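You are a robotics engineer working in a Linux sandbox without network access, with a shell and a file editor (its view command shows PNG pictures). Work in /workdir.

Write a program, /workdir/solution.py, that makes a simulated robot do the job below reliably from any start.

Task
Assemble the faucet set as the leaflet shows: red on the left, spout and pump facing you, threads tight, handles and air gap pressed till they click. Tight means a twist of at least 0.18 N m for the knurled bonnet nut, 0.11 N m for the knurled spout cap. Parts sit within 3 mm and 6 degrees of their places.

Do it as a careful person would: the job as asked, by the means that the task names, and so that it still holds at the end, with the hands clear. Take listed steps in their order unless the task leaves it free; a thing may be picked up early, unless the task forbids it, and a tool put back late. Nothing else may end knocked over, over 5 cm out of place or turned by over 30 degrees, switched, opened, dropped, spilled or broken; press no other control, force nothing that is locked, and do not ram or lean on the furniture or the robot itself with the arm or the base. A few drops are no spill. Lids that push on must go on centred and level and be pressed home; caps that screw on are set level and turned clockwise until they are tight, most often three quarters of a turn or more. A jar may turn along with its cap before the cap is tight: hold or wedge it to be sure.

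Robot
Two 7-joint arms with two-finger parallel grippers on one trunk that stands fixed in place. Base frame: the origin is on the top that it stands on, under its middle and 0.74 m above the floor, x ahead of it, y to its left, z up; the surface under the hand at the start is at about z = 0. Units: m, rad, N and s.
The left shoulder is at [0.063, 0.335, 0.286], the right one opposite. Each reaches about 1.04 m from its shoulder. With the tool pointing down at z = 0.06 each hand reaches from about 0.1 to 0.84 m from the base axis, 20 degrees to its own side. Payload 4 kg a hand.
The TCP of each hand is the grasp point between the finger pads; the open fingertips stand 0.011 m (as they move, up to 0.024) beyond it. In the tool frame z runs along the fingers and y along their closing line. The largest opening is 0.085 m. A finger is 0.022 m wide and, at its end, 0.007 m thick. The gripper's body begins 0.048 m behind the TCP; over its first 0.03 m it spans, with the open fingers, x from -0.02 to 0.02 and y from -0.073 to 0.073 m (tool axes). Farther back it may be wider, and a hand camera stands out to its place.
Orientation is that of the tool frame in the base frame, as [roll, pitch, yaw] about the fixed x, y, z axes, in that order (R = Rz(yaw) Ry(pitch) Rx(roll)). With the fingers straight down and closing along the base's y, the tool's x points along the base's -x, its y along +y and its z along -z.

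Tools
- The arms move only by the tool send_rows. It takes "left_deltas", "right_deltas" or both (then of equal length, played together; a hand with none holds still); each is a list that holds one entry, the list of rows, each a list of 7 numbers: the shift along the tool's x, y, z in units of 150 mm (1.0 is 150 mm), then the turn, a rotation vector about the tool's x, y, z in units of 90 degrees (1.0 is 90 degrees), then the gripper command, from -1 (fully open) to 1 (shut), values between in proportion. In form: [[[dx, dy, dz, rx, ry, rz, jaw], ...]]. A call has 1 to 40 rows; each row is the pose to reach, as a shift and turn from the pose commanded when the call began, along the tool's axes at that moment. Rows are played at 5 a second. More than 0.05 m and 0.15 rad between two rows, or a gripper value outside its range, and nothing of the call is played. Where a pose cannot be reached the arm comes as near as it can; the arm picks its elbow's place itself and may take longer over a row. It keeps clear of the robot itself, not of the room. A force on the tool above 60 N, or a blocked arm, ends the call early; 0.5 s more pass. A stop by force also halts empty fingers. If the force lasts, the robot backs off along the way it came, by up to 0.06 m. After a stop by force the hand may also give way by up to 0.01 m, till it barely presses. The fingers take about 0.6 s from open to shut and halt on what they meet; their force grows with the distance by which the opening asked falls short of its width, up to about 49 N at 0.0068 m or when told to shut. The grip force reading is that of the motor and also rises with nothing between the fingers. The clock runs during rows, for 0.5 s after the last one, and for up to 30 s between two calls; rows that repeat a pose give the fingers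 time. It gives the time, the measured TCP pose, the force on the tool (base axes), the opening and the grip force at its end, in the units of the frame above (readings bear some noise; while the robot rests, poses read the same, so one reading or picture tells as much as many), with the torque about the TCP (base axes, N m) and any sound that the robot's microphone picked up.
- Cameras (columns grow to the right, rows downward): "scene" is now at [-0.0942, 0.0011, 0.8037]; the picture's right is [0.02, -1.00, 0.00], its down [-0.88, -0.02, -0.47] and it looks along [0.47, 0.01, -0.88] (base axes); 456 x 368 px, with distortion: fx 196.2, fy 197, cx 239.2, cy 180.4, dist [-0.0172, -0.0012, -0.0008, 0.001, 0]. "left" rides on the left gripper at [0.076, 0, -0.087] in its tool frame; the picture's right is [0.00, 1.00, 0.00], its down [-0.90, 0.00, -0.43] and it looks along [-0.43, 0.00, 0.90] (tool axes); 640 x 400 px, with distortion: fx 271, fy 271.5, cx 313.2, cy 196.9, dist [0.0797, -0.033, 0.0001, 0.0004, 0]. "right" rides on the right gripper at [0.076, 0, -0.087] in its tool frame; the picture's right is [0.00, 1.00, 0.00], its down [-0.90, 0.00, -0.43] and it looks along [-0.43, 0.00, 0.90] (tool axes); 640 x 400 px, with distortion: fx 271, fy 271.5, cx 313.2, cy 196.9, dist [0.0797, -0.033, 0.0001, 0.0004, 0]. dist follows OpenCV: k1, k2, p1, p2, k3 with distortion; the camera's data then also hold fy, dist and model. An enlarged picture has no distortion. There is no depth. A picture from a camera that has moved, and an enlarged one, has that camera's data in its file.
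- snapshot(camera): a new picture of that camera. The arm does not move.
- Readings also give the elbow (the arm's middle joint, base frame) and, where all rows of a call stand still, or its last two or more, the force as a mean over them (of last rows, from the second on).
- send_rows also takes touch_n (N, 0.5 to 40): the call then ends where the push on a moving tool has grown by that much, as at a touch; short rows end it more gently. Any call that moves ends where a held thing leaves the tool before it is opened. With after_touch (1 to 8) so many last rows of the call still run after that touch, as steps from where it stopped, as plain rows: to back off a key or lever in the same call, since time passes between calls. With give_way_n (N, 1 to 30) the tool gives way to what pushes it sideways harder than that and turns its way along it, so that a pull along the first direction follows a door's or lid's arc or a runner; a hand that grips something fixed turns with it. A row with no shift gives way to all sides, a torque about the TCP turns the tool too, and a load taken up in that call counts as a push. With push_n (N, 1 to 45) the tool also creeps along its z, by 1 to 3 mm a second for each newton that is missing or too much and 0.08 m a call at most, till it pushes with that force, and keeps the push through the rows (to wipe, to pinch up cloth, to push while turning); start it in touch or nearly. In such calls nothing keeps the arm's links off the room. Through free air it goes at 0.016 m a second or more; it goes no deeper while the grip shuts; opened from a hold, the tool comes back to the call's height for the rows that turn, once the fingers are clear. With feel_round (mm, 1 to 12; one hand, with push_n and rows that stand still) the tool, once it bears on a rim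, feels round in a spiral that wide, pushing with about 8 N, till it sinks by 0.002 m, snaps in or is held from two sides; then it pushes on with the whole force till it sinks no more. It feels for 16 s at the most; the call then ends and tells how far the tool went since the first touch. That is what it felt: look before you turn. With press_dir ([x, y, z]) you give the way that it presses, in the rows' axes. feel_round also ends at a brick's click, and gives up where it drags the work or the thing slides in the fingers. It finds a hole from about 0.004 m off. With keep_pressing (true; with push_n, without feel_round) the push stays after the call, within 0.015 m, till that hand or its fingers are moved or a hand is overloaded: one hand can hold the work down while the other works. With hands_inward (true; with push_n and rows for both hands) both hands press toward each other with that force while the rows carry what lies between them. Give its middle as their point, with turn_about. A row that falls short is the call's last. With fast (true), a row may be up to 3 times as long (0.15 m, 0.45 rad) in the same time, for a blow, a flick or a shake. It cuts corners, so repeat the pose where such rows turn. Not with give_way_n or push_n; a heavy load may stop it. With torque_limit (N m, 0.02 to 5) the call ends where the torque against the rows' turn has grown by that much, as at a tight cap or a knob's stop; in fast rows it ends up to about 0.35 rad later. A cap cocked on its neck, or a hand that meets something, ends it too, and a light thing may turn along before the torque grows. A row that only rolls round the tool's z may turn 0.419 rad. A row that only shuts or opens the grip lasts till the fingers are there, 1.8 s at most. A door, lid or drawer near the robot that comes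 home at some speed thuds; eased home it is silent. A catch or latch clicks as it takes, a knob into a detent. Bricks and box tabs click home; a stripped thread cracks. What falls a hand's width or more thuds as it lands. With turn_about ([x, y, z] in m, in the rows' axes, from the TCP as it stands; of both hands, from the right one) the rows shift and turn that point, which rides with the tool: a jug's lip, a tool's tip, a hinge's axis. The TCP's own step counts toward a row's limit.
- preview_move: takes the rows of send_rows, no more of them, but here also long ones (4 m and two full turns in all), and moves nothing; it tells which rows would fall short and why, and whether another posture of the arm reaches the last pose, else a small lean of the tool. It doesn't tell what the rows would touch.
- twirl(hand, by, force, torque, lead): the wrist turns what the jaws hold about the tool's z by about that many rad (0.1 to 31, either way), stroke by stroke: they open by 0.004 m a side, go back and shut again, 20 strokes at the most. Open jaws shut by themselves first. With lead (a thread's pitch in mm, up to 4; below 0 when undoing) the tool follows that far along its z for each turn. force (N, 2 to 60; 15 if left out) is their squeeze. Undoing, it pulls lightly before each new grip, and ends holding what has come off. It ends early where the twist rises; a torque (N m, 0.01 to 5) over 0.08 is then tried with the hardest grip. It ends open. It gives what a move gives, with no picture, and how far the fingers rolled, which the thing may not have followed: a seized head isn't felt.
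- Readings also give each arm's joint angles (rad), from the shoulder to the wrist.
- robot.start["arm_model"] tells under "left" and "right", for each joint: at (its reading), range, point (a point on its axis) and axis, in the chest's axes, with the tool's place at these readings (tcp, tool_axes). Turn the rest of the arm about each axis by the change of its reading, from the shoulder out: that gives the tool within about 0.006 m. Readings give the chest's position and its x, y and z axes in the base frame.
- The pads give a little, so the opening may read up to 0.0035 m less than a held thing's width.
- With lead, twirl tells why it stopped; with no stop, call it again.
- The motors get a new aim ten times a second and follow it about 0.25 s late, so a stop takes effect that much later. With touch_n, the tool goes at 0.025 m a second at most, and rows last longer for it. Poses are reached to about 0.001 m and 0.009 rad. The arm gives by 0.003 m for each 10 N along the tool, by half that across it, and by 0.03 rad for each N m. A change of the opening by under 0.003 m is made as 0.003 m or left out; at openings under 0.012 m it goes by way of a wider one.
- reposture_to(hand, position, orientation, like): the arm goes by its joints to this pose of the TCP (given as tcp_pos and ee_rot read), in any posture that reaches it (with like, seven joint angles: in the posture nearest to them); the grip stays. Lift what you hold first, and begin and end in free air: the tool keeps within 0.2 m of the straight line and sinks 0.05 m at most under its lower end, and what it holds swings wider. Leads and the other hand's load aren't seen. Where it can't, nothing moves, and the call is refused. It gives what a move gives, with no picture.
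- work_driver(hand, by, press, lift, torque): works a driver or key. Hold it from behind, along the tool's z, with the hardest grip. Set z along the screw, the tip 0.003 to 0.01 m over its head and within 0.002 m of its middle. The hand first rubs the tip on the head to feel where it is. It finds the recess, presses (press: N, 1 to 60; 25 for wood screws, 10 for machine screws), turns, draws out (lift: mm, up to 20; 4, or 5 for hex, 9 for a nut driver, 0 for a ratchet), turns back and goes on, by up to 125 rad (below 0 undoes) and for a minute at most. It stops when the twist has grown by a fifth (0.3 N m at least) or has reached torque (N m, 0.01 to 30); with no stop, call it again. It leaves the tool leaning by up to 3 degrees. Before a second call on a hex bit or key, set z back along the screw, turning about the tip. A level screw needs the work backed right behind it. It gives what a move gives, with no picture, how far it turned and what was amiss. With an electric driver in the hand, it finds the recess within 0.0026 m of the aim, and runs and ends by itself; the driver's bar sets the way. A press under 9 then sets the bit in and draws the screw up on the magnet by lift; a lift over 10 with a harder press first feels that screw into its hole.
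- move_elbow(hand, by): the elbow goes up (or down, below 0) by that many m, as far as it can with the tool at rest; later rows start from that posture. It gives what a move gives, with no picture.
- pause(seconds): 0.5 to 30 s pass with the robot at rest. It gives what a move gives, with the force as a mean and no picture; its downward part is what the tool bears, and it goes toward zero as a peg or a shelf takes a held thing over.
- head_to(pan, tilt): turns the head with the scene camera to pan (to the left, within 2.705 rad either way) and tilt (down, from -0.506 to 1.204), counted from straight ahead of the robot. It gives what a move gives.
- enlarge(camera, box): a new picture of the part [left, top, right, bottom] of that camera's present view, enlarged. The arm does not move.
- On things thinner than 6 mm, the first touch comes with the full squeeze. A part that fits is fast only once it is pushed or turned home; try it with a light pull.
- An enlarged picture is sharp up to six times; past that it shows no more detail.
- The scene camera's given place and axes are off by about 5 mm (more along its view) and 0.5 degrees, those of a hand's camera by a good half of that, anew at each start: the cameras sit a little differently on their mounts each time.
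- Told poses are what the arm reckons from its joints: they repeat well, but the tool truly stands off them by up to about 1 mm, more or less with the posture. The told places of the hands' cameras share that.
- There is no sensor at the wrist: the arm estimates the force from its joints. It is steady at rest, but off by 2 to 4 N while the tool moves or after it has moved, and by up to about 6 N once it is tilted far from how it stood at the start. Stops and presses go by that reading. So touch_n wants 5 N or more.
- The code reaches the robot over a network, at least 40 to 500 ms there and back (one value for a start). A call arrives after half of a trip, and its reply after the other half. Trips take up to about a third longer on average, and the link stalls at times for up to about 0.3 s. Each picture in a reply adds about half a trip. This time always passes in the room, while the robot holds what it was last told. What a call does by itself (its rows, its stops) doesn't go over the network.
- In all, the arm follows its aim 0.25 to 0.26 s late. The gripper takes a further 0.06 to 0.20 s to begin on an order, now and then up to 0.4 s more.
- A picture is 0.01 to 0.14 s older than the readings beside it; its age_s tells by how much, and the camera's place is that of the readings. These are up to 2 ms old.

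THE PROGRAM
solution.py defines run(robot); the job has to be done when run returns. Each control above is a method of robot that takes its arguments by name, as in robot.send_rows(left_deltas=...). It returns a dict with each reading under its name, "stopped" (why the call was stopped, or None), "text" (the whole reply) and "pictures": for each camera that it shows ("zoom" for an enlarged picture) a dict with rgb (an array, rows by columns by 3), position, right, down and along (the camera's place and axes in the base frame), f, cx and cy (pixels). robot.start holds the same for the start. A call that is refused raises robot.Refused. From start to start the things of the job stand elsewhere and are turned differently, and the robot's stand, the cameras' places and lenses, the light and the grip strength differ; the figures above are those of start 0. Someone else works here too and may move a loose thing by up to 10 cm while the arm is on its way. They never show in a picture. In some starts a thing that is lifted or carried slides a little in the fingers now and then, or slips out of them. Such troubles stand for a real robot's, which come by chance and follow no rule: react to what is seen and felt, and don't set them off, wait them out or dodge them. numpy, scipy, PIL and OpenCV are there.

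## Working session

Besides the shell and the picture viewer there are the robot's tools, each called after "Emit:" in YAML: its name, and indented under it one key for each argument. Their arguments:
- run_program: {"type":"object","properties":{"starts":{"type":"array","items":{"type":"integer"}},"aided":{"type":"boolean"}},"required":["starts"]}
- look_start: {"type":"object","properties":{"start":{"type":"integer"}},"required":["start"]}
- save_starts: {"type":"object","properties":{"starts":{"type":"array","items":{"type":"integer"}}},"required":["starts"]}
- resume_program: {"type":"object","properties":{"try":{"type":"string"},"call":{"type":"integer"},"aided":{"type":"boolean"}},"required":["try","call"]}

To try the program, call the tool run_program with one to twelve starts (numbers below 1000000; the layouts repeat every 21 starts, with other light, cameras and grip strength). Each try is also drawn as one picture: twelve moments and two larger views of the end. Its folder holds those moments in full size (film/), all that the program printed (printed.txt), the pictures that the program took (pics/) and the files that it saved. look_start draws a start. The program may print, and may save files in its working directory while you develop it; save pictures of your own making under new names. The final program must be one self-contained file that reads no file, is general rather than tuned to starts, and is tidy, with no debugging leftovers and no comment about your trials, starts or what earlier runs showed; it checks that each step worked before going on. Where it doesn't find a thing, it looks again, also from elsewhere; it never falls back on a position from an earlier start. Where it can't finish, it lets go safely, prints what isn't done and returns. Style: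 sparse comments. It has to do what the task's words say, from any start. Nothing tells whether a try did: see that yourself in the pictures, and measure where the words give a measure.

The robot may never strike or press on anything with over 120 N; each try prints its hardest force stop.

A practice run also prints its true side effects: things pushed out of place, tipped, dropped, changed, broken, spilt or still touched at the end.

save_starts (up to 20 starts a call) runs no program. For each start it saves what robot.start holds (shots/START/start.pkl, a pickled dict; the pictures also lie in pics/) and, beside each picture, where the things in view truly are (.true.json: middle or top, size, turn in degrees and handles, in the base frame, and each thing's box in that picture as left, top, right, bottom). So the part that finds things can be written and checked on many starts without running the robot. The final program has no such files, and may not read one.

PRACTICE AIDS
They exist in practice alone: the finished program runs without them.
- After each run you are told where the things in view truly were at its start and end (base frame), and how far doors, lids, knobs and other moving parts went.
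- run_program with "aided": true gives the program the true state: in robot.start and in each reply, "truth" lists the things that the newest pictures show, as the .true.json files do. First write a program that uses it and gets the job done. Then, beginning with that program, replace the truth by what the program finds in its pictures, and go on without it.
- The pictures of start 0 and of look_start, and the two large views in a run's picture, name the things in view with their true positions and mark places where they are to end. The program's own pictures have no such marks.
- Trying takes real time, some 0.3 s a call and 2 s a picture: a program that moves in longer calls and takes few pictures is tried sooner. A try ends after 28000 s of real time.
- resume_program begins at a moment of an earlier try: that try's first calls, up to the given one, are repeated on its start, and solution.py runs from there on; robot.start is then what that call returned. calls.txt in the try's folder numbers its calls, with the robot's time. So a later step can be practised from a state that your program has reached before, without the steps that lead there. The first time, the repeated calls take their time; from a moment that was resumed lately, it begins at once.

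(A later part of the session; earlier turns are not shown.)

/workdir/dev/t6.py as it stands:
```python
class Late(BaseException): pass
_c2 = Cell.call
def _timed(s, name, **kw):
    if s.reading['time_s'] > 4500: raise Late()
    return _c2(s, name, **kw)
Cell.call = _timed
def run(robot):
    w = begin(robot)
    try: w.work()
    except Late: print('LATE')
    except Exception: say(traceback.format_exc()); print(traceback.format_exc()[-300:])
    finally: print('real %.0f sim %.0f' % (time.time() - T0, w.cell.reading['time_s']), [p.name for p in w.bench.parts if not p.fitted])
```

View /workdir/tmp/a.png

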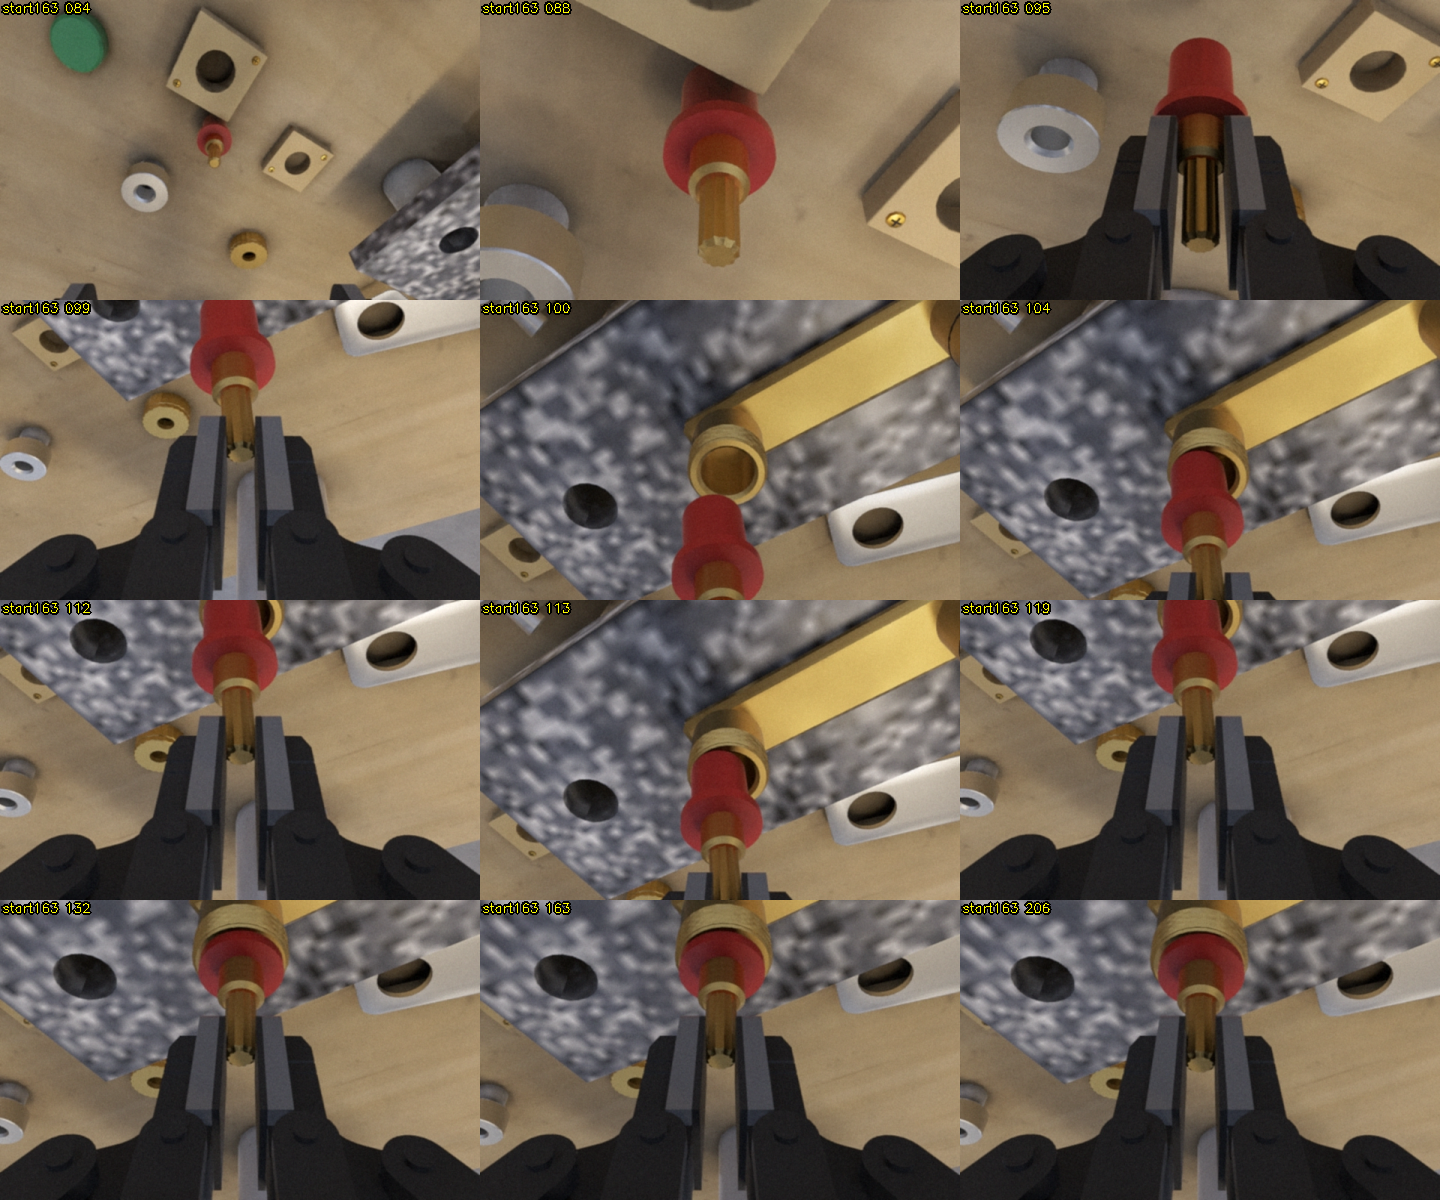

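```bash
cd /workdir && ./build.sh dev/truth.py dev/trace.py dev/t6.py && cat src/30_vision.py
```

```text
# ---------------------------------------------------------------- vision

def ramp(x, zero, one):
    return np.clip((x - zero) / (one - zero), 0, 1)


def tones(rgb):
    """Lightness, warmth and greenness, on a log scale."""
    r, g, b = cv2.split(np.log(cv2.GaussianBlur(rgb.astype(np.float32), (0, 0), 0.9) + 6))
    return np.dstack([(r + g + b) / 3, r - b, g - (r + b) / 2])


def eye_of(picture):
    return pose(picture['position'], np.column_stack([picture[k] for k in ('right', 'down', 'along')]))


def bench_tone(picture):
    """The warmth and greenness of the bench: the commonest among the warmer pixels."""
    tone = tones(picture['rgb'])[::3, ::3, 1:].reshape(-1, 2)
    tone = tone[tone[:, 0] > np.percentile(tone[:, 0], 90) - 0.2]
    return np.median(tone, axis=0)


def sample(image, uv):
    return cv2.remap(image, uv.astype(np.float32), None, cv2.INTER_LINEAR, borderMode=cv2.BORDER_REPLICATE)


class View:
    """An undistorted picture with its camera's pose."""

    def __init__(self, picture, eye, wood):
        self.eye, self.f, self.centre = eye, picture['f'], np.array([picture['cx'], picture['cy']])
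        self.tones = tones(picture['rgb'])
        self.size = np.array(self.tones.shape[1::-1])
        tone = self.tones[..., 1:] - wood
        bench = (np.abs(tone) < (0.15, 0.035)).all(2)
        if bench.mean() > 0.15:
            tone -= np.median(tone[bench], axis=0)
        warm, green = tone[..., 0], tone[..., 1]
        self.colours = {GREEN: ramp(green, 0.1, 0.25) * ramp(warm, 0.0, -0.2), BLUE: ramp(warm, -0.46, -0.68),
                        RED: ramp(green, -0.12, -0.25) * ramp(warm, -0.1, 0.1),
                        BRASS: ramp(warm + 3 * green, 0.28, 0.5) * ramp(warm, 0.0, 0.15)}
        vivid = np.max(list(self.colours.values()), axis=0)
        self.colours[GREY] = ramp(warm + 1.5 * green, -0.12, -0.26) * (1 - vivid)
        self.colours[WOOD] = 1 - np.maximum(vivid, self.colours[GREY])
        # Glare washes brass out to the hue of the bench, but leaves it lighter.
        around = ndimage.median_filter(self.tones[::16, ::16, 0], 13, mode='reflect')
        glare = ramp(self.tones[..., 0] - cv2.resize(around, tuple(self.size)), 0.14, 0.26)
        self.colours[BRASS] = np.maximum(self.colours[BRASS], glare * ramp(warm + 3 * green, -0.05, 0.1))
        self.front = self.robot = self.depths([])

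    def project(self, points):
        p = apply(inv(self.eye), points)
        z = np.maximum(p[..., 2], 0.01)
        return self.centre + self.f * p[..., :2] / z[..., None], z

    def keep_new(self, earlier):
        """Takes all that an earlier view from the same place shows alike for bare bench."""
        uv = np.stack(np.meshgrid(*map(np.arange, self.size)), -1)
        rays = np.dstack([(uv - self.centre) / self.f, np.ones(uv.shape[:2])]) @ self.eye[:3, :3].T
        uv = earlier.project(self.eye[:3, 3] + rays * self.eye[2, 3] / np.maximum(-rays[..., 2:], 0.1))[0]
        now, then = (tone - cv2.GaussianBlur(tone, (0, 0), 5) * np.float32([1, 0, 0])
                     for tone in (self.tones, sample(earlier.tones, uv)))
        now, around = now - np.median(now - then, axis=(0, 1)), np.ones((5, 5), np.uint8)
        excess = (np.maximum(now - cv2.dilate(then, around), cv2.erode(then, around) - now) * [1, 1, 2]).max(2)
        new = cv2.morphologyEx(ramp(excess, 0.04, 0.09), cv2.MORPH_CLOSE, np.ones((15, 15), np.uint8))
        self.colours = {k: (colour * new + (k == WOOD) * (1 - new)).astype(np.float32) for k, colour in self.colours.items()}

    def footprint(self):
        """The middle and half size of a box round what it shows of the bench."""
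        corners = (np.array([(0, 0), (1, 0), (0, 1), (1, 1)]) * self.size - self.centre) / self.f
        rays = unit(np.column_stack([corners, np.ones(4)])) @ self.eye[:3, :3].T
        ends = rays[:, :2] * self.eye[2, 3] / np.maximum(-rays[:, 2:], 0.6)
        ends = np.vstack([ends, 0.7 * ends]) + self.eye[:2, 3]
        return (ends.min(0) + ends.max(0)) / 2, np.ptp(ends, axis=0) / 2

    def pixels(self, points):
        """Rows and columns of the points, their depths, and which are in the picture."""
        uv, z = self.project(points)
        at = np.clip(np.round(uv), 0, self.size - 1).astype(int)
        return (at[..., 1], at[..., 0]), z, ((uv > 1) & (uv < self.size - 2)).all(-1) & (z > 0.02)

    def depths(self, things):
        """The depth picture of some shapes at their poses."""
        front = np.full(self.size[::-1], 9, np.float32)
        for shape, T in things:
            if not self.pixels(apply(T, shape.hull(0.01)))[2].any():
                continue
            (v, u), z, inside = self.pixels(apply(T, shape.skin[:, :3]))
            if inside.any():
                layer = np.full_like(front, 9)
                np.minimum.at(layer, (v[inside], u[inside]), z[inside].astype(np.float32))
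                k = 2 * int(0.6 * shape.step * MM * self.f / np.percentile(z[inside], 10) + 0.7) + 1
                front = np.minimum(front, cv2.erode(layer, np.ones((k, k), np.uint8)))
        return front

    def sees(self, points, front, slack=0.002):
        at, z, inside = self.pixels(points)
        return inside & (z < front[at] + slack)

    def edges(self, shape, T, front):
        """The shape's visible edge points, with their normals in the picture."""
        eye = apply(inv(T), self.eye[:3, 3])
        skin, fold = shape.skin, shape.creases
        ray = skin[:, :3] - eye
        rim = np.abs((skin[:, 3:6] * ray).sum(1)) < np.abs((skin[:, 6:9] * ray).sum(1))
        fold = fold[np.minimum(*[(fold[:, i:i + 3] * (fold[:, :3] - eye)).sum(1) for i in (3, 6)]) < 0]
        points = apply(T, np.vstack([skin[rim, :3], fold[:, :3]]))
        out = unit(np.vstack([skin[rim, 3:6], fold[:, 3:6] + fold[:, 6:9]])) @ T[:3, :3].T
        along = unit(np.vstack([np.cross(skin[rim, 3:6], skin[rim, 6:9]), np.cross(fold[:, 3:6], fold[:, 6:9])]))
        lift = shape.step * MM + 1.5 * np.linalg.norm(eye) / self.f
        seen = self.sees(points + out * lift, front) & self.sees(points, self.front)
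        points, along = points[seen], along[seen] @ T[:3, :3].T
        uv = self.project(points)[0]
        normals = unit(self.project(points + along * 1e-4)[0] - uv)[:, ::-1] * [1, -1]
        cell = max(2.0, 1.2 * MM * self.f / np.linalg.norm(eye))
        keep = np.unique(np.round(uv / cell) @ [1, 4096], return_index=True)[1]
        keep = keep[::len(keep) // 600 + 1]
        return points[keep], normals[keep]

    def profiles(self, points, normals, half):
        """How much of an edge there is along each normal, every half pixel."""
        line = self.project(points)[0][:, None] + np.arange(-half - 2, half + 2.1, 0.5)[:, None] * normals[:, None]
        side = normals[:, None, ::-1] * [1, -1]
        tone = sum(sample(self.tones, line + k * side) for k in (-1.5, 0, 1.5)) / 3
        slope = np.linalg.norm((tone[:, 2:] - tone[:, :-2]) * [1, 1, 2], axis=2)[:, 3:-3]
        return slope / (slope + 0.02 + np.median(slope, axis=1, keepdims=True))

    def pulls(self, points, normals):
        """How a shift of each point moves it along its normal, in pixels for a metre."""
        uv, z = self.project(points)
        local = np.column_stack([normals, -(normals * (uv - self.centre)).sum(1) / self.f])
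        return (local * self.f / z[:, None]) @ self.eye[:3, :3].T


def levers(points, pulls, frame):
    return np.hstack([pulls @ frame[:3, :3], np.cross(points - frame[:3, 3], pulls) @ frame[:3, :3]])


def twist(values):
    return pose(values[:3]) @ turn(values[3:6])


def consensus(profiles, slopes, mean):
    """The step, in units of its spread, that puts the most points on edges."""
    rng, middle = np.random.default_rng(0), profiles.shape[1] // 2
    rows, step, spread = np.arange(len(profiles)), np.zeros_like(mean), np.eye(len(mean))
    for _ in range(6):
        tries = rng.multivariate_normal(step, spread, 500)
        moves = 2 * tries @ slopes.T
        soft = ndimage.maximum_filter1d(profiles ** 2, 2 * int(0.25 * np.median(moves.std(0))) + 1, axis=1)
        at = np.clip(np.round(moves).astype(int) + middle, 0, 2 * middle)
        merit = soft[rows, at].mean(1) - 0.002 * ((tries - mean) ** 2).sum(1)
        best = tries[np.argsort(-merit)[:30]]
        step, spread = best.mean(0), np.cov(best.T) + 0.1 * spread
    return step


def nearest_edges(profiles, expected):
    """The offset and strength of the edge nearest to each expected offset, in pixels."""
    left, mid, right = profiles[:, :-2], profiles[:, 1:-1], profiles[:, 2:]
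    offsets = (np.arange(mid.shape[1]) - mid.shape[1] // 2 + (right - left) / (4 * mid - 2 * left - 2 * right + 1e-6)) / 2
    peak = (mid >= left) & (mid > right) & (mid > 0.25)
    best = np.argmin(np.where(peak, np.abs(offsets - expected[:, None]) / (mid + 0.01), np.inf), axis=1)
    rows = np.arange(len(best))
    return np.where(peak, offsets, 99)[rows, best], mid[rows, best]


def polish(profiles, slopes, mean, slack):
    step = np.zeros_like(mean)
    for factor in (3, 2.5, 2, 2, 1.5, 1.5, 1, 1, 1, 1):
        expected = slopes @ step
        offsets, strength = nearest_edges(profiles, expected)
        weights = 0.3 * (strength / slack / (1 + ((offsets - expected) / (factor * slack)) ** 2)) ** 2
        step = np.linalg.solve(slopes.T @ (slopes * weights[:, None]) + np.eye(len(step)),
                               slopes.T @ (weights * offsets) + mean)
    return step


def align(view, observe, spread, rounds=(1, 0.4, 0, 0)):
    """Finds the values for which the edges that observe(values) gives lie on the picture's edges."""
    values = np.zeros(len(spread))
    for share in rounds:
        points, normals, slopes = observe(values)
        if len(points) < 10:
            break
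        slopes = slopes * spread * (share or 1)
        if share:
            half = int(np.clip(2.5 * np.median(np.linalg.norm(slopes, axis=1)), 6, 60))
            values += consensus(view.profiles(points, normals, half), slopes, -values / spread / share) * spread * share
        else:
            slack = 0.6 + 0.08 * MM * view.f / view.project(points)[1]
            values += polish(view.profiles(points, normals, 8), slopes, -values / spread, slack) * spread
        values = np.clip(values, -3 * spread, 3 * spread)
    return values


def spreads(*values):
    """Spreads along and about x, y and z, from millimetres and degrees."""
    return np.array(values, float) * np.repeat([MM, DEG], 3)


def fit(view, things, spread, frame, **options):
    """The small motion that makes the things fit the picture; its spread is in the frame's axes."""
    def motion(values):
        return frame @ twist(values) @ inv(frame)

    def observe(values):
        moved = [(shape, motion(values) @ T) for shape, T in things]
        front = view.depths(moved)
        points, normals = map(np.vstack, zip(*[view.edges(shape, T, front) for shape, T in moved]))
        return points, normals, levers(points, view.pulls(points, normals), frame @ pose(values[:3]))

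    return motion(align(view, observe, spread, **options))


def evidence(view, things, play=0.3):
    """Which of the things' edge points the picture shows, give or take so many mm, and how strongly."""
    front = view.depths(things)
    points, normals = map(np.vstack, zip(*[view.edges(shape, T, front) for shape, T in things]))
    if len(points) < 10:
        return np.zeros((2, 1))
    offsets, strength = nearest_edges(view.profiles(points, normals, 8), np.zeros(len(points)))
    slack = 0.8 + play * MM * view.f / view.project(points)[1]
    return ramp(strength, 0.2, 0.45) * ramp(np.abs(offsets), 1.6 * slack, 0.8 * slack), strength


def agreement(view, things, play=0.3):
    return evidence(view, things, play)[0].mean()


def colouring(view, shape, T):
    """How well the colours bear the shape out at T, and how much of it is in sight."""
    skin = shape.skin[::len(shape.skin) // 2500 + 1]
    points, normals = apply(T, skin[:, :3]), skin[:, 3:6] @ T[:3, :3].T
    ray = unit(points - view.eye[:3, 3])
    facing = -(normals * ray).sum(1)
    at, z, inside = view.pixels(points)
    bare = (facing > 0.1) & (~inside | (z < view.depths([(shape, T)])[at] + 0.004))
    seen = bare & inside & (z < view.front[at] + 0.002)
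    if not seen.any():
        return 0.0, 0.0
    mirrors_sky = (ray + 2 * facing[:, None] * normals)[:, 2] > 0.45
    finish = np.where((skin[:, 9] == CHROME) & mirrors_sky, GREY, skin[:, 9])
    shares = [np.average(colour[at][here], weights=facing[here]) for k, colour in view.colours.items()
              if (here := seen & (finish == k)).sum() > 6]
    return np.prod(shares) ** (1 / len(shares)) if shares else 0.7, facing[seen].sum() / facing[bare].sum()


def gloss(view, shape, T):
    """How much the shape's dome looks like a mirror ball under a light from above."""
    points = apply(T, shape.dome)
    normals, ray = unit(points - T[:3, 3]), unit(points - view.eye[:3, 3])
    facing = -(normals * ray).sum(1)
    seen = (facing > 0.3) & view.sees(points, view.front)
    lightness = view.tones[view.pixels(points[seen])[0]][:, 0]
    if seen.sum() < 30 or lightness.std() < 0.1:
        return 0.0
    lights = unit(EZ + np.vstack([0 * EZ] + [slant * circle(1, 0.7) for slant in (0.3, 0.6, 1)]))
    mirrored = (ray + 2 * facing[:, None] * normals)[seen]
    return ramp(np.corrcoef(lightness, np.exp(3 * lights @ mirrored.T))[0, 1:].max(), 0.55, 0.8)


class Match:
    """How well the view bears out a shape at a pose; its weight also counts how much of the view that explains."""

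    def __init__(self, view, shape, T, trial):
        hits, strength = evidence(view, [(shape, T)])
        self.pose, self.trial, self.edge = T, trial, hits.mean()
        self.colour, self.share = colouring(view, shape, T)
        self.merit = self.edge * ramp(self.colour, -0.5, 0.5)
        self.weight = (np.mean(hits * strength) - 0.2) * np.sqrt(len(hits)) * ramp(self.colour, -0.5, 0.5)
        self.likeness, self.brass = self.edge, BRASS in shape.skin[:, 9]
        if shape.dome is not None and T[2, 2] > 0.9:
            shine = gloss(view, shape, T)
            self.likeness, self.weight = 0.4 * self.edge + 0.6 * shine, self.weight + 4 * shine

    def plausible(self, edge=0.45):
        """The colour of brass says little, so its edges have to say more."""
        return self.edge > max(edge, 0.65 * self.brass) and self.colour > 0.25 and self.share > 0.08


def match(view, shape, trials, frame=None, favour=0.1, **options):
    """The best fit of a shape from trials of (pose, spread); the others have to beat the first by favour."""
    found = []
    for i, (start, spread) in enumerate(trials):
        centre = pose(apply(start, shape.hull().mean(0))) if frame is None else frame
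        found.append(Match(view, shape, fit(view, [(shape, start)], spread, centre, **options) @ start, i))
        if found[-1].merit > (0.88 if i else 0.97 - favour):
            break
    return max(found, key=lambda seen: seen.merit + favour * (seen.trial == 0))


PLAN_CELL = 0.002


def stencil(shape, T):
    """Groups of points, as seen from above, that should and should not show a colour."""
    points, up = apply(T, shape.skin[:, :3]), shape.skin[:, 3:6] @ T[2, :3]
    order = np.argsort(-points[:, 2])
    cells = np.round(points[order, :2] / PLAN_CELL).astype(int)
    corner = cells.min(0) - 6
    free = np.ones(cells.max(0) - corner + 7, bool)
    free[tuple((cells - corner).T)] = False
    top = order[np.unique(cells @ [1, 4096], return_index=True)[1]]
    top = top[(up[top] > 0.8) | (shape.skin[top, 9] != CHROME)]
    points, finish = points[top], np.where(shape.skin[top, 9] == CHROME, GREY, shape.skin[top, 9]).astype(int)
    away = ndimage.distance_transform_edt(free)
    ring = (np.argwhere((away > 1.9) & (away < 4)) + corner) * PLAN_CELL
    ring = np.column_stack([ring, points[cKDTree(points[:, :2]).query(ring)[1], 2]])
    rng = np.random.default_rng(0)
    groups = [(k, True, points[finish == k]) for k in np.unique(finish) if k != ANY and (finish == k).sum() > 5]
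    groups.append((np.bincount(finish)[:ANY].argmax(), False, ring))
    return [(k, wanted, rng.permutation(p)[:int(np.clip(len(p) / 6, 20, 70))]) for k, wanted, p in groups]


class Plan:
    """The colours of a view, laid out on the bench for any height."""

    def __init__(self, view, middle, half):
        self.view, self.layers, self.pad = view, {}, 120
        self.count = (2 * np.array(half) / PLAN_CELL).astype(int)
        self.corner = np.array(middle[:2]) - half
        axes = [c + PLAN_CELL * np.arange(-self.pad, n + self.pad) for c, n in zip(self.corner, self.count)]
        self.grid = np.stack(np.meshgrid(*axes, 0, indexing='ij'), -1)[:, :, 0].astype(np.float32)

    def layer(self, finish, level):
        if level not in self.layers:
            at, z, inside = self.view.pixels(self.grid + EZ * level * 0.008)
            self.layers[level] = at, inside & (z < self.view.front[at] + 0.012)
        if (finish, level) not in self.layers:
            at, seen = self.layers[level]
            self.layers[finish, level] = np.where(seen, self.view.colours[finish][at], np.float32(0.25))
        return self.layers[finish, level]

    def search(self, shape, T, yaws, count):
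        """The likeliest poses that T takes by a turn about the vertical and a shift."""
        groups, best, which = stencil(shape, T), np.zeros(self.count), np.zeros(self.count)
        for yaw in yaws:
            score = np.ones(self.count, np.float32)
            for finish, wanted, points in groups:
                total = np.zeros(self.count, np.float32)
                cells = np.round(apply(turn(EZ, yaw), points) / (PLAN_CELL, PLAN_CELL, 0.008)).astype(int)
                for i, j, level in cells + (self.pad, self.pad, 0):
                    total += self.layer(finish, level)[i:i + self.count[0], j:j + self.count[1]]
                total /= len(points)
                score *= total ** (1 / (len(groups) - 1)) if wanted else np.maximum(1 - total, 0)
            which[score > best] = yaw
            best = np.maximum(best, score)
        peaks = np.argwhere((best == ndimage.maximum_filter(best, 11)) & (best > 0.3))
        peaks = peaks[np.argsort(-best[tuple(peaks.T)])][:count]
        return [(best[i, j], shift(*self.corner + (i * PLAN_CELL, j * PLAN_CELL)) @ turn(EZ, which[i, j]) @ T)
                for i, j in peaks]
```

Emit:
run_program:
  starts: [163,157,161,165,167]
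  aided: true

```text
start 163: the program ran to its end; ended at 1489 s after 701 calls; force stops 0; side effects: none; picture: runs/041_start163/film.png
truly, at the start (base frame, m): hot cartridge middle [0.319, 0.462, 0.032], turned -55.0 degrees; cold cartridge middle [0.102, -0.191, 0.032], turned -18.0 degrees; deck plate middle [0.209, 0.066, 0.01], turned -102.0 degrees; swivel spout middle [0.436, -0.285, 0.056], turned -90.0 degrees; soap pump collar middle [0.251, 0.491, 0.018], turned 86.0 degrees; soap pump middle [0.494, 0.456, 0.009], turned -54.0 degrees; knurled bonnet nut middle [0.219, 0.361, 0.009], turned -70.0 degrees; hot faucet handle middle [0.464, 0.259, 0.034], turned 13.0 degrees; knurled bonnet nut middle [0.256, -0.425, 0.009], turned -142.0 degrees; cold faucet handle middle [0.461, -0.144, 0.034], turned 10.0 degrees; knurled spout cap middle [0.376, -0.175, 0.012], turned -101.0 degrees; air gap cap middle [0.326, 0.574, 0.009], turned 69.0 degrees; air gap cover middle [0.242, -0.35, 0.023], turned 7.0 degrees; leaflet middle [0.662, 0.059, 0.133], turned -79.0 degrees
truly, at the end (base frame, m): hot cartridge middle [0.365, 0.2, 0.126], turned -114.0 degrees; deck plate middle [0.366, 0.1, 0.094], turned -90.0 degrees; swivel spout middle [0.283, 0.101, 0.151], turned -91.0 degrees; soap pump collar middle [0.364, 0.277, 0.084], turned 96.0 degrees; soap pump middle [0.334, 0.277, 0.082], turned -90.0 degrees; knurled bonnet nut middle [0.365, 0.0, 0.12], turned 90.0 degrees; hot faucet handle middle [0.365, 0.2, 0.139], turned -90.0 degrees; knurled bonnet nut middle [0.365, 0.2, 0.12], turned 56.0 degrees; cold faucet handle middle [0.365, -0.001, 0.139], turned -90.0 degrees; knurled spout cap middle [0.365,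 0.1, 0.181], turned 87.0 degrees; air gap cap middle [0.365, -0.078, 0.115], turned -105.0 degrees; air gap cover middle [0.365, -0.078, 0.111], turned 67.0 degrees
hot bonnet nut: it slipped out of the fingers
hot bonnet nut: it slipped out of the fingers
real 1651 sim 1489 []

start 157: the program ran to its end; ended at 1435 s after 684 calls; force stops 0; side effects: none; picture: runs/041_start157/film.png
truly, at the start (base frame, m): hot cartridge middle [0.225, 0.331, 0.032], turned 32.0 degrees; cold cartridge middle [0.221, -0.34, 0.032], turned -45.0 degrees; deck plate middle [0.23, -0.04, 0.01], turned 51.0 degrees; swivel spout middle [0.436, -0.385, 0.056], turned -90.0 degrees; soap pump collar middle [0.355, 0.502, 0.018], turned -10.0 degrees; soap pump middle [0.479, 0.538, 0.009], turned -90.0 degrees; knurled bonnet nut middle [0.097, 0.16, 0.009], turned 136.0 degrees; hot faucet handle middle [0.587, 0.313, 0.034], turned -121.0 degrees; knurled bonnet nut middle [0.225, -0.262, 0.009], turned 122.0 degrees; cold faucet handle middle [0.446, -0.263, 0.034], turned -176.0 degrees; knurled spout cap middle [0.59, -0.28, 0.012], turned 60.0 degrees; air gap cap middle [0.609, 0.464, 0.009], turned -51.0 degrees; air gap cover middle [0.358, -0.522, 0.023], turned 89.0 degrees; leaflet middle [0.654, 0.006, 0.133], turned -92.0 degrees
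truly, at the end (base frame, m): deck plate middle [0.366, -0.001, 0.094], turned 91.0 degrees; swivel spout middle [0.283, 0.0, 0.151], turned -90.0 degrees; soap pump collar middle [0.366, 0.178, 0.084], turned 162.0 degrees; soap pump middle [0.335, 0.179, 0.082], turned -91.0 degrees; hot faucet handle middle [0.366, 0.1, 0.139], turned -90.0 degrees; cold faucet handle middle [0.366, -0.1, 0.139], turned 0.0 degrees; knurled spout cap middle [0.365, 0.0, 0.181], turned -160.0 degrees; air gap cap middle [0.365, -0.178, 0.115], turned -61.0 degrees; air gap cover middle [0.365, -0.178, 0.111], turned -1.0 degrees
pump collar: it slipped out of the fingers
soap pump: it does not sit right
real 1525 sim 1434 []

start 161: the program ran to its end; ended at 1431 s after 612 calls; force stops 0; side effects: none; picture: runs/041_start161/film.png
truly, at the start (base frame, m): cold cartridge middle [0.328, -0.341, 0.032], turned 170.0 degrees; deck plate middle [0.121, 0.107, 0.01], turned -98.0 degrees; swivel spout middle [0.386, -0.185, 0.056], turned -90.0 degrees; soap pump collar middle [0.497, 0.613, 0.018], turned -54.0 degrees; soap pump middle [0.463, 0.516, 0.009], turned 92.0 degrees; knurled bonnet nut middle [0.285, 0.679, 0.009], turned 72.0 degrees; hot faucet handle middle [0.43, 0.411, 0.034], turned 127.0 degrees; knurled bonnet nut middle [0.24, -0.356, 0.009], turned 135.0 degrees; cold faucet handle middle [0.43, -0.058, 0.034], turned -26.0 degrees; knurled spout cap middle [0.153, -0.103, 0.012], turned 145.0 degrees; air gap cap middle [0.152, 0.339, 0.009], turned -169.0 degrees; air gap cover middle [0.613, -0.047, 0.023], turned 3.0 degrees; pocket screw box middle [0.45, 0.76, 0.038], turned 5.0 degrees; leaflet middle [0.603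, 0.22, 0.133], turned -92.0 degrees
truly, at the end (base frame, m): deck plate middle [0.314, 0.201, 0.094], turned -90.0 degrees; swivel spout middle [0.233, 0.201, 0.151], turned -90.0 degrees; soap pump collar middle [0.315, 0.379, 0.084], turned -8.0 degrees; soap pump middle [0.285, 0.378, 0.082], turned -90.0 degrees; knurled bonnet nut middle [0.315, 0.3, 0.12], turned -40.0 degrees; hot faucet handle middle [0.315, 0.3, 0.139], turned 180.0 degrees; cold faucet handle middle [0.315, 0.1, 0.139], turned 91.0 degrees; knurled spout cap middle [0.315, 0.2, 0.181], turned 126.0 degrees; air gap cover middle [0.315, 0.022, 0.111], turned -177.0 degrees
spout cap: the fingers did not get it
real 1445 sim 1431 []

start 165: the program ran to its end; ended at 4505 s after 1656 calls; force stops 0; side effects: none; picture: runs/041_start165/film.png
truly, at the start (base frame, m): cold cartridge middle [0.203, -0.134, 0.032], turned 135.0 degrees; deck plate middle [0.111, 0.028, 0.01], turned 80.0 degrees; swivel spout middle [0.386, -0.185, 0.056], turned -90.0 degrees; soap pump collar middle [0.53, 0.497, 0.018], turned 177.0 degrees; soap pump middle [0.444, 0.67, 0.009], turned -6.0 degrees; hot faucet handle middle [0.381, 0.482, 0.034], turned -51.0 degrees; knurled bonnet nut middle [0.591, -0.167, 0.009], turned -92.0 degrees; cold faucet handle middle [0.467, -0.096, 0.034], turned -61.0 degrees; knurled spout cap middle [0.374, -0.251, 0.012], turned -177.0 degrees; air gap cap middle [0.558, 0.561, 0.009], turned 152.0 degrees; air gap cover middle [0.203, -0.038, 0.023], turned 171.0 degrees; leaflet middle [0.558, 0.188, 0.133], turned -105.0 degrees
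truly, at the end (base frame, m): deck plate middle [0.316, 0.201, 0.094], turned 90.0 degrees; swivel spout middle [0.233, 0.2, 0.151], turned -90.0 degrees; soap pump collar middle [0.316, 0.377, 0.084], turned 109.0 degrees; soap pump middle [0.464, 0.317, 0.055], turned -164.0 degrees; hot faucet handle middle [0.315, 0.3, 0.139], turned -90.0 degrees; cold faucet handle middle [0.315, 0.1, 0.139], turned 0.0 degrees; knurled spout cap middle [0.315, 0.2, 0.181], turned 112.0 degrees; air gap cap middle [0.315, 0.022, 0.115], turned 62.0 degrees; air gap cover middle [0.315, 0.022, 0.111], turned -84.0 degrees; leaflet middle [0.558, 0.188, 0.133], turned -105.0 degrees
soap pump: it does not sit right
soap pump: it does not go on
soap pump: there is no way to take it
soap pump: there is no way to take it
soap pump: there is no way to take it
soap pump: there is no way to take it
LATE
real 4496 sim 4504 ['soap pump']

start 167: the program ran to its end; ended at 1276 s after 600 calls; force stops 0; side effects: none; picture: runs/041_start167/film.png
truly, at the start (base frame, m): hot cartridge middle [0.502, 0.518, 0.032], turned 159.0 degrees; cold cartridge middle [0.244, -0.309, 0.032], turned 177.0 degrees; deck plate middle [0.2, -0.055, 0.01], turned 92.0 degrees; swivel spout middle [0.436, -0.335, 0.056], turned -90.0 degrees; soap pump collar middle [0.195, 0.539, 0.018], turned 157.0 degrees; soap pump middle [0.48, 0.445, 0.009], turned -113.0 degrees; knurled bonnet nut middle [0.65, 0.393, 0.009], turned -57.0 degrees; hot faucet handle middle [0.471, 0.285, 0.034], turned 129.0 degrees; knurled bonnet nut middle [0.355, -0.467, 0.009], turned 180.0 degrees; cold faucet handle middle [0.619, -0.199, 0.034], turned -103.0 degrees; knurled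 spout cap middle [0.22, -0.247, 0.012], turned 137.0 degrees; air gap cap middle [0.279, 0.42, 0.009], turned 92.0 degrees; air gap cover middle [0.476, -0.235, 0.023], turned -129.0 degrees
truly, at the end (base frame, m): hot cartridge middle [0.365, 0.15, 0.126], turned 155.0 degrees; cold cartridge middle [0.365, -0.05, 0.126], turned -169.0 degrees; deck plate middle [0.365, 0.049, 0.094], turned 90.0 degrees; swivel spout middle [0.283, 0.05, 0.151], turned -90.0 degrees; soap pump collar middle [0.365, 0.228, 0.084], turned -176.0 degrees; soap pump middle [0.335, 0.227, 0.082], turned -89.0 degrees; knurled bonnet nut middle [0.365, -0.05, 0.12], turned -157.0 degrees; hot faucet handle middle [0.365, 0.15, 0.139], turned -180.0 degrees; knurled bonnet nut middle [0.365, 0.15, 0.12], turned -152.0 degrees; cold faucet handle middle [0.365, -0.05, 0.139], turned 90.0 degrees; knurled spout cap middle [0.365, 0.05, 0.181], turned 52.0 degrees; air gap cap middle [0.365, -0.128, 0.115], turned -59.0 degrees; air gap cover middle [0.365, -0.128, 0.111], turned -175.0 degrees
air gap cover: it slipped out of the fingers
air gap cover: it slipped out of the fingers
real 1299 sim 1276 []
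```

```bash
cd /workdir; cat tmp/job.sh; tmp/job.sh 041_start165 'soap pump' 150 230 | head -c 22000
```

```text
#!/bin/bash
# job.sh run 'job name' lines [width] : compact log from the first start of that job
awk -v j="===== $2 real" 'index($0,j)==1{f=1} f' runs/$1/log.txt | sed -E 's/ t[0-9]+ / /; s/; the commanded pose.*//; s/ +/ /g; s/\[ /[/g' | grep -vE "preview_move|${5:-sight_place|confirm True}" | cut -c1-${4:-165} | head -$3
===== soap pump real 1327
550 approach left w26 open 40 tilt 12 cost 8.2 0.3 seats True at [467. 638.9 31.5] slide [0. 0. 0.]
552 reach_in miss [0.4 0.1 -0.3]
556 load w25.9 moved [0.2 -0. 0.1] [-0.1 -0.8 0.1] like 0.81 0.95 0.77 w5.5 #0 err[-0.1 0.7 1.4] lean 89/90
560 load w25.9 moved [0. 0. -0.] [0. 0. 0.] like 0.87 0.52 0.98 w8.2 #0 err[-0.3 1. 0.2] lean 0/1
564 load w25.9 moved [0. 0. -0.] [0. 0. 0.] like 0.83 0.53 0.98 w7.8 #0 err[0.2 1. -0.7] lean 0/1
 feel went [-1.1 0.2 -73.2] tip 93.9 foot 34.8 F [3. -2.2 1.5] [-13. -24. -57.]
 feel went [-0.2 0. -5.5] tip 88.4 foot 29.3 F [1.7 -0.8 6.4] [-18. -35. -39.]
568 load w25.7 moved [0. 0. -0.] [0. 0. 0.] like 0.80 0.84 0.76 w6.2 #0 err[0. 0.9 -0.2] lean 0/0
568 sink True tilt 91 off [0.8 -0.2 -4.7] F [1.7 -0.8 6.4] TRUE [-30. 176. 84.] yaw -87.0 tilt 0 z [0.029, 0.139]
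571 duck tilt 91 tcp z 104
579 inspect False like 0.52 0.63 1.00 w1.2 #0 / 0.56 0.63 1.00 w1.6 #0 / 0.55 0.62 1.00 w1.5 #0 off [-0.5 0.7 0.1] lean 0.1 yaw -1.6 TRUE [149. 117. 55.] yaw -164.0 tilt 180 z [0.0, 0.109]
!!!!! 579 soap pump it does not sit right
===== soap pump real 1418
585 sight_leaning None
593 inspect False like 0.68 0.85 1.00 w1.7 #0 / 0.64 0.91 1.00 w1.6 #0 off [-0.8 2.2 -0.3] lean 0.1 yaw -14.8 TRUE [9. 153. 102.] yaw 159.0 tilt 69 z [0.072, 0.131]
===== pump collar real 1451
597 confirm False like 0.64 0.79 0.99 w2.0 #0 / 0.56 0.69 1.00 w0.8 #0 / 0.70 0.82 1.00 w2.4 #0 err[-8.4 25. -18. ] lean 0/69
603 seek pump collar [309. 347. 96.1] err[0.5 0.4 0.6] lean 69/69
611 approach left w40 open 54 tilt 34 cost 2.4 2.7 seats True at [342.1 367. 123.4] slide [0. 0. 0.]
613 reach_in miss [0.4 0.2 0.2]
617 load w39.6 moved [-0.1 -0.2 0.2] [0.2 -0. 0.7] like 0.99 0.96 0.98 w9.8 #0 err[0.7 0.7 0. ] lean 69/69
 > 621 reposture_to jump travel 
622 load w39.6 moved [-0. -0. 0.] [0. 0. 0.] like 0.99 0.97 0.98 w10.8 #0 err[-0. 0.3 0.8] lean 0/0
626 load w39.6 moved [-0. -0. 0.] [0. 0. 0.] like 0.99 1.00 0.98 w10.5 #0 err[0.5 -0.1 0.6] lean 0/0
 > 628 send_rows play line stopped in row 5 (left hand): touch
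 feel went [-1. 0.1 -4.6] tip 107.8 foot 85.0 F [2.5 -1. 1.2] [-4. 18. -44.]
 push went [0.2 0.1 -0.1] tip 107.7 foot 84.9 F [2.5 -0.8 7.2] [-14. 27. -46.]
630 load w39.6 moved [-0. -0. 0.] [0. 0. 0.] like 0.98 1.00 0.98 w10.4 #0 err[-0.4 -0.1 0.9] lean 0/0
633 peck True
 > 634 send_rows play line stopped in row 3 (left hand): touch
 feel went [-0.3 -1.8 -1.3] tip 105.3 foot 82.7 F [2.1 -0.1 -0.2] [-19. 0. -50.]
 push went [-0.5 -2.1 -2.7] tip 102.5 foot 80.1 F [3.6 -4.1 7.4] [-28. 14. -54.]
636 load w39.1 moved [-1.9 -0.7 -2.1] [1.3 -18.2 2.6] like 0.99 1.00 0.97 w10.1 #2 / 0.99 1.00 0.98 w10.1 #0 err[0.5 -0.4 -0.7] lean 17/18
637 load w39.1 moved [0. 0. 0.] [0. 0. 0.] like 0.99 1.00 0.98 w10.2 #0 err[0.5 -0.4 -0.7] lean 17/18
 feel went [0.4 2.2 16.5] tip 119.0 foot 97.6 F [2.1 -0.7 -2.2] [-37. -8. -54.]
639 load w39.1 moved [0. 0. 0.] [0. 0. 0.] like 1.00 0.94 0.98 w10.3 #0 err[-0.1 0. -0.3] lean 18/18
639 sink False tilt 46 off [1.8 6.5 31.5] F [2.1 -0.7 -2.2] TRUE [0. 179. 115.] yaw 100.0 tilt 18 z [0.09, 0.14]
643 load w39.1 moved [0. 0. 0.] [0. 0. 0.] like 1.00 1.00 0.98 w10.9 #0 err[0.2 0.1 0.2] lean 0/1
647 load w39.1 moved [0. 0. 0.] [0. 0. 0.] like 0.99 1.00 0.98 w11.0 #0 err[-0.5 0.4 -0.9] lean 1/1
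651 load w39.1 moved [0. 0. 0.] [0. 0. 0.] like 0.99 1.00 0.98 w11.0 #0 err[-0.3 0.1 -0.9] lean 1/1
655 load w39.1 moved [0. 0. 0.] [0. 0. 0.] like 1.00 1.00 0.98 w11.0 #0 err[0.1 0.1 -0.2] lean 1/1
 > 659 send_rows play line stopped in row 4 (left hand): touch
 feel went [0. -3. -2.5] tip 101.7 foot 83.9 F [2.5 -1.4 -0.4] [-20. 5. -54.]
 push went [0.1 0.1 -0.1] tip 101.6 foot 83.9 F [2. 1.7 8.8] [-20. 4. -53.]
661 load w39.1 moved [0. 0. 0.] [0. 0. 0.] like 0.99 1.00 0.98 w11.1 #0 err[-0.1 -0.2 -0.1] lean 0/1
664 peck True
 > 665 send_rows play line stopped in row 3 (left hand): touch
 feel went [0.3 0.1 -1.1] tip 99.2 foot 81.6 F [3.1 -0.8 0.1] [-14. -4. -57.]
 push went [-0.1 -0.4 -1.5] tip 97.7 foot 80.2 F [2.6 -0.1 8.7] [-26. -4. -43.]
667 load w38.4 moved [2.9 0.1 0.3] [-0.1 9. -0. ] like 0.97 0.95 0.96 w9.8 #1 err[-0.1 1.1 0.7] lean 10/12
668 load w38.4 moved [0. 0. -0.] [0. 0. 0.] like 0.97 0.99 0.96 w10.0 #0 err[-0.1 1.1 0.7] lean 10/12
 feel went [-0.2 -0.3 13.9] tip 111.6 foot 96.6 F [2.3 -2. -1. ] [-14. -2. -67.]
670 load w38.4 moved [0. 0. -0.] [0. 0. 0.] like 0.95 1.00 0.96 w9.3 #0 err[-0.3 1. 0.4] lean 9/11
670 sink False tilt 63 off [0.8 -3.9 30.5] F [2.3 -2. -1. ] TRUE [0. 175. 114.] yaw 95.0 tilt 11 z [0.092, 0.136]
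!!!!! 670 pump collar it does not go on
!!!!! 670 soap pump it does not go on
674 load w38.4 moved [0. 0. -0.] [0. 0. 0.] like 0.90 1.00 0.96 w9.3 #0 err[0.1 0.1 -0.1] lean 0/2
 > 675 send_rows play line stopped in row 20 (left hand): touch
677 lay_down 
===== soap pump real 1657
681 sight_leaning None
===== pump collar real 1677
690 approach left w40 open 54 tilt 15 cost 0.3 0.0 seats True at [225.1 -231.9 46. ] slide [0. 0. 0.]
692 reach_in miss [-0.9 0.3 -0.6]
696 load w38.9 moved [-0.1 0. 0.2] [-0. 0. 0.] like 1.00 0.99 0.98 w9.7 #0 err[-0.1 0.2 0.1] lean 0/0
700 load w38.9 moved [-0. -0. -0.] [0. 0. 0.] like 1.00 0.99 0.98 w10.0 #0 err[-0.4 -0.2 0.1] lean 0/0
704 load w38.9 moved [-0. -0. -0.] [0. 0. 0.] like 0.99 0.99 0.98 w9.6 #0 err[0. -0.1 0.1] lean 0/0
 > 706 send_rows play line stopped in row 5 (left hand): touch
 feel went [0.7 0. -5.4] tip 106.6 foot 83.7 F [1.8 0.9 -0.6] [-13. 37. -23.]
 push went [-0.1 -0.1 -0.1] tip 106.5 foot 83.6 F [-0.1 0.3 10. ] [-20. 34. -25.]
708 load w38.4 moved [-0. -0. -0.] [0. 0. 0.] like 0.99 0.99 0.96 w9.6 #0 err[-0.3 -0.3 -0.4] lean 0/0
721 peck True
 > 722 send_rows play line stopped in row 7 (left hand): touch
 feel went [-0.1 -0.3 -12. ] tip 88.4 foot 65.5 F [-0.9 1.3 0. ] [-10. 23. -25.]
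 push went [-0.1 0.1 -0.1] tip 88.3 foot 65.4 F [-5.6 -0.8 9.7] [-2. 23. -25.]
724 load w38.4 moved [-0. -0. -0.] [0. 0. 0.] like 0.98 1.00 0.87 w8.5 #0 err[-0.1 -0.3 -0.6] lean 0/0
724 sink True tilt 15 off [-0.8 -0.6 -0.7] F [-5.6 -0.8 9.7] TRUE [1. 177. 84.] yaw 109.0 tilt 0 z [0.066, 0.102]
727 inspect True like 0.99 0.94 0.94 w10.3 #0 off [0.6 -1.6 -0.5] lean 0.1 yaw 90.0 TRUE [1. 177. 84.] yaw 109.0 tilt 0 z [0.066, 0.102]
750 seek soap pump [433.7 347.6 3. ] err[-23.3 0.9 2.5] lean 0/180
757 confirm False like 0.52 0.47 1.00 w1.1 #0 / 0.40 0.32 1.00 w-0.1 #0 / 0.47 0.42 1.00 w1.0 #0 err[-23.3 0.9 2.5] lean 0/180
786 seek soap pump [464.5 718. 3. ] err[-29.7 396.3 2.5] lean 0/180
793 confirm False like 0.40 0.09 1.00 w-0.4 #0 / 0.35 0.14 1.00 w-0.7 #0 / 0.42 0.28 1.00 w0.1 #0 err[-29.7 396.3 2.5] lean 0/180
 > 797 reposture_to jump travel 
817 seek soap pump [504.7 734.4 13.1] err[-15.5 444.3 -45.9] lean 90/180
834 confirm False like 0.33 0.65 1.00 w-0.3 #0 / 0.27 0.67 1.00 w-1.4 #0 / 0.41 0.99 1.00 w1.3 #0 err[-6. 396.8 -45.9] lean 90/180
 > 838 reposture_to jump travel 
858 seek soap pump [502.4 734.9 13. ] err[-17.9 444.6 -46. ] lean 90/180
 > 870 reposture_to jump travel 
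875 confirm False like 0.00 0.00 0.00 w-0.1 #0 / 0.00 0.00 0.00 w-0.1 #0 / 0.00 0.00 0.00 w-0.1 #0 err[-20.3 446.8 -46. ] lean 90/180
879 confirm False like 0.33 0.93 1.00 w0.1 #0 / 0.20 0.82 0.94 w-2.1 #0 / 0.36 0.70 0.89 w0.7 #0 err[-20.3 446.8 -46. ] lean 90/180
902 seek soap pump [363. -4.1 3. ] err[-131.1 -325.9 2.5] lean 0/180
!!!!! 902 soap pump there is no way to take it
===== soap pump real 2295
908 sight_leaning None
912 inspect True like 0.97 1.00 1.00 w10.9 #0 off [1. -0.8 0.8] lean 0.2 yaw 90.0 TRUE [1. 177. 84.] yaw 109.0 tilt 0 z [0.066, 0.102]
936 seek soap pump [505.8 810.3 12.9] err[-9.9 458.6 -46. ] lean 90/180
941 confirm False like 0.67 0.18 1.00 w2.1 #0 / 0.54 0.47 1.00 w1.1 #0 / 0.71 0.23 1.00 w2.7 #0 err[-9.9 458.6 -46. ] lean 90/180
965 seek soap pump [526.4 -335.8 13. ] err[5.7 -678.8 -46. ] lean 90/180
973 confirm False like 0.39 1.00 1.00 w1.3 #0 / 0.30 0.79 1.00 w-0.7 #0 / 0.49 0.85 1.00 w2.1 #0 err[5.7 -678.8 -46. ] lean 90/180
 > 991 reposture_to jump travel 
1001 seek soap pump [463.9 208.7 13. ] err[-14. -47.5 -46. ] lean 90/180
!!!!! 1031 soap pump there is no way to take it
===== soap pump real 2637
1037 sight_leaning None
1041 inspect True like 0.98 1.00 1.00 w9.5 #0 off [-0.1 -1. 0.7] lean 0.1 yaw 90.0 TRUE [1. 177. 84.] yaw 109.0 tilt 0 z [0.066, 0.102]
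1070 seek soap pump [320.3 -5.5 3. ] err[-174.2 -323.6 2.5] lean 0/180
1074 confirm False like 0.43 1.00 0.82 w-0.0 #0 / 0.22 0.00 0.13 w-0.4 #0 / 0.24 0.00 0.16 w-0.3 #0 err[-174.2 -323.6 2.5] lean 0/180
1097 seek soap pump [389.1 711.2 3. ] err[-77.5 424.6 2.5] lean 0/180
1101 confirm False like 0.43 0.00 1.00 w-0.3 #0 / 0.37 0.13 1.00 w-0.6 #0 / 0.51 0.16 1.00 w1.1 #0 err[-77.5 424.6 2.5] lean 0/180
1124 seek soap pump [462.6 208.9 13. ] err[-11.2 -46.5 -46. ] lean 90/180
1128 confirm False like 0.44 0.63 1.00 w1.7 #3 / 0.27 0.35 0.96 w-0.9 #0 / 0.44 0.82 0.87 w2.1 #0 err[-11.2 -46.5 -46. ] lean 90/180
1160 seek soap pump [445.3 296.5 3. ] err[-25.5 9.2 2.5] lean 0/180
1168 confirm False like 0.52 0.21 1.00 w0.6 #0 / 0.45 0.12 1.00 w-0.1 #0 / 0.52 0.27 1.00 w0.8 #0 err[-25.5 9.2 2.5] lean 0/180
1197 seek soap pump [318.2 444.5 3. ] err[-175.1 118.9 2.5] lean 0/180
1204 confirm False like 0.61 0.09 1.00 w1.0 #0 / 0.63 0.00 0.73 w0.6 #0 / 0.63 0.00 0.55 w0.9 #0 err[-175.1 118.9 2.5] lean 0/180
1227 seek soap pump [497.1 343. 13. ] err[55.8 -32. -46. ] lean 90/180
1231 confirm False like 0.35 0.91 1.00 w0.8 #3 / 0.31 0.76 1.00 w-0.3 #0 / 0.42 0.88 0.94 w1.4 #0 err[55.8 -32. -46. ] lean 90/180
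1263 seek soap pump [469.5 234.3 13. ] err[53.6 -43. -46. ] lean 90/180
1267 confirm False like 0.44 0.96 1.00 w1.7 #3 / 0.47 0.92 1.00 w2.0 #0 / 0.46 0.92 1.00 w2.0 #0 err[53.6 -43. -46. ] lean 90/180
 > 1288 reposture_to jump travel 
1301 seek soap pump [414.3 -426.3 13. ] err[-16.2 -690.8 -46. ] lean 90/180
1308 confirm False like 0.53 0.58 1.00 w2.4 #0 / 0.42 0.73 1.00 w0.7 #0 / 0.53 0.58 1.00 w2.4 #0 err[-16.2 -690.8 -46. ] lean 90/180
 > 1326 reposture_to jump travel 
1336 seek soap pump [396.4 764.8 3. ] err[-37.5 452.6 2.5] lean 0/180
!!!!! 1336 soap pump there is no way to take it
===== soap pump real 3496
1342 sight_leaning None
1346 inspect True like 0.95 1.00 1.00 w10.1 #0 off [0.3 -1.3 0.8] lean 0.1 yaw 90.0 TRUE [1. 177. 84.] yaw 109.0 tilt 0 z [0.066, 0.102]
1369 seek soap pump [399. 831. 13.] err[-38. 457.8 -46. ] lean 90/180
1376 confirm False like 0.54 0.78 1.00 w2.0 #0 / 0.48 0.40 0.92 w0.4 #0 / 0.57 0.50 1.00 w2.4 #0 err[-38. 457.8 -46. ] lean 90/180
1399 seek soap pump [272.6 -3.5 3. ] err[-161.3 -325.4 2.5] lean 0/180
1403 confirm False like 0.40 1.00 1.00 w0.3 #0 / 0.24 0.00 0.17 w-0.4 #0 / 0.00 0.00 0.00 w-0.1 #0 err[-161.3 -325.4 2.5] lean 0/180
1426 seek soap pump [615.3 805.8 3. ] err[120.8 488.7 2.5] lean 0/180
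1430 confirm False like 0.49 0.00 1.00 w-0.2 #0 / 0.43 0.00 0.96 w-0.5 #0 / 0.54 0.16 0.99 w0.2 #0 err[120.8 488.7 2.5] lean 0/180
1453 seek soap pump [442.7 252.2 3. ] err[-12.7 -35.5 2.5] lean 0/180
1460 confirm False like 0.53 0.08 1.00 w0.1 #0 / 0.59 0.08 1.00 w0.6 #0 / 0.59 0.04 1.00 w0.9 #0 err[-12.7 -35.5 2.5] lean 0/180
 > 1470 reposture_to jump travel 
1491 seek soap pump [401. 355.1 13. ] err[-17.2 -4.1 -46. ] lean 90/180
1499 confirm False like 0.56 0.58 1.00 w2.1 #0 / 0.50 0.36 1.00 w0.4 #0 / 0.58 0.56 1.00 w2.2 #0 err[-17.2 -4.1 -46. ] lean 90/180
 > 1508 reposture_to jump travel 
1529 seek soap pump [446.7 165.3 13. ] err[32.5 -114.2 -46. ] lean 90/180
1533 confirm False like 0.29 0.98 1.00 w-0.2 #0 / 0.28 1.00 1.00 w-0.4 #0 / 0.46 0.85 1.00 w2.2 #0 err[32.5 -114.2 -46. ] lean 90/180
 > 1538 reposture_to jump travel 
1567 seek soap pump [479.1 287.6 13. ] err[39.5 -86.8 -46. ] lean 90/180
1574 confirm False like 0.34 0.98 1.00 w-0.1 #0 / 0.37 0.87 1.00 w-0.0 #0 / 0.42 0.91 1.00 w0.8 #0 err[39.5 -86.8 -46. ] lean 90/180
1603 seek soap pump [459.9 325.6 13. ] err[-14.6 -52.8 -46. ] lean 90/180
!!!!! 1611 soap pump there is no way to take it
===== soap pump real 4361
1617 sight_leaning None
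```

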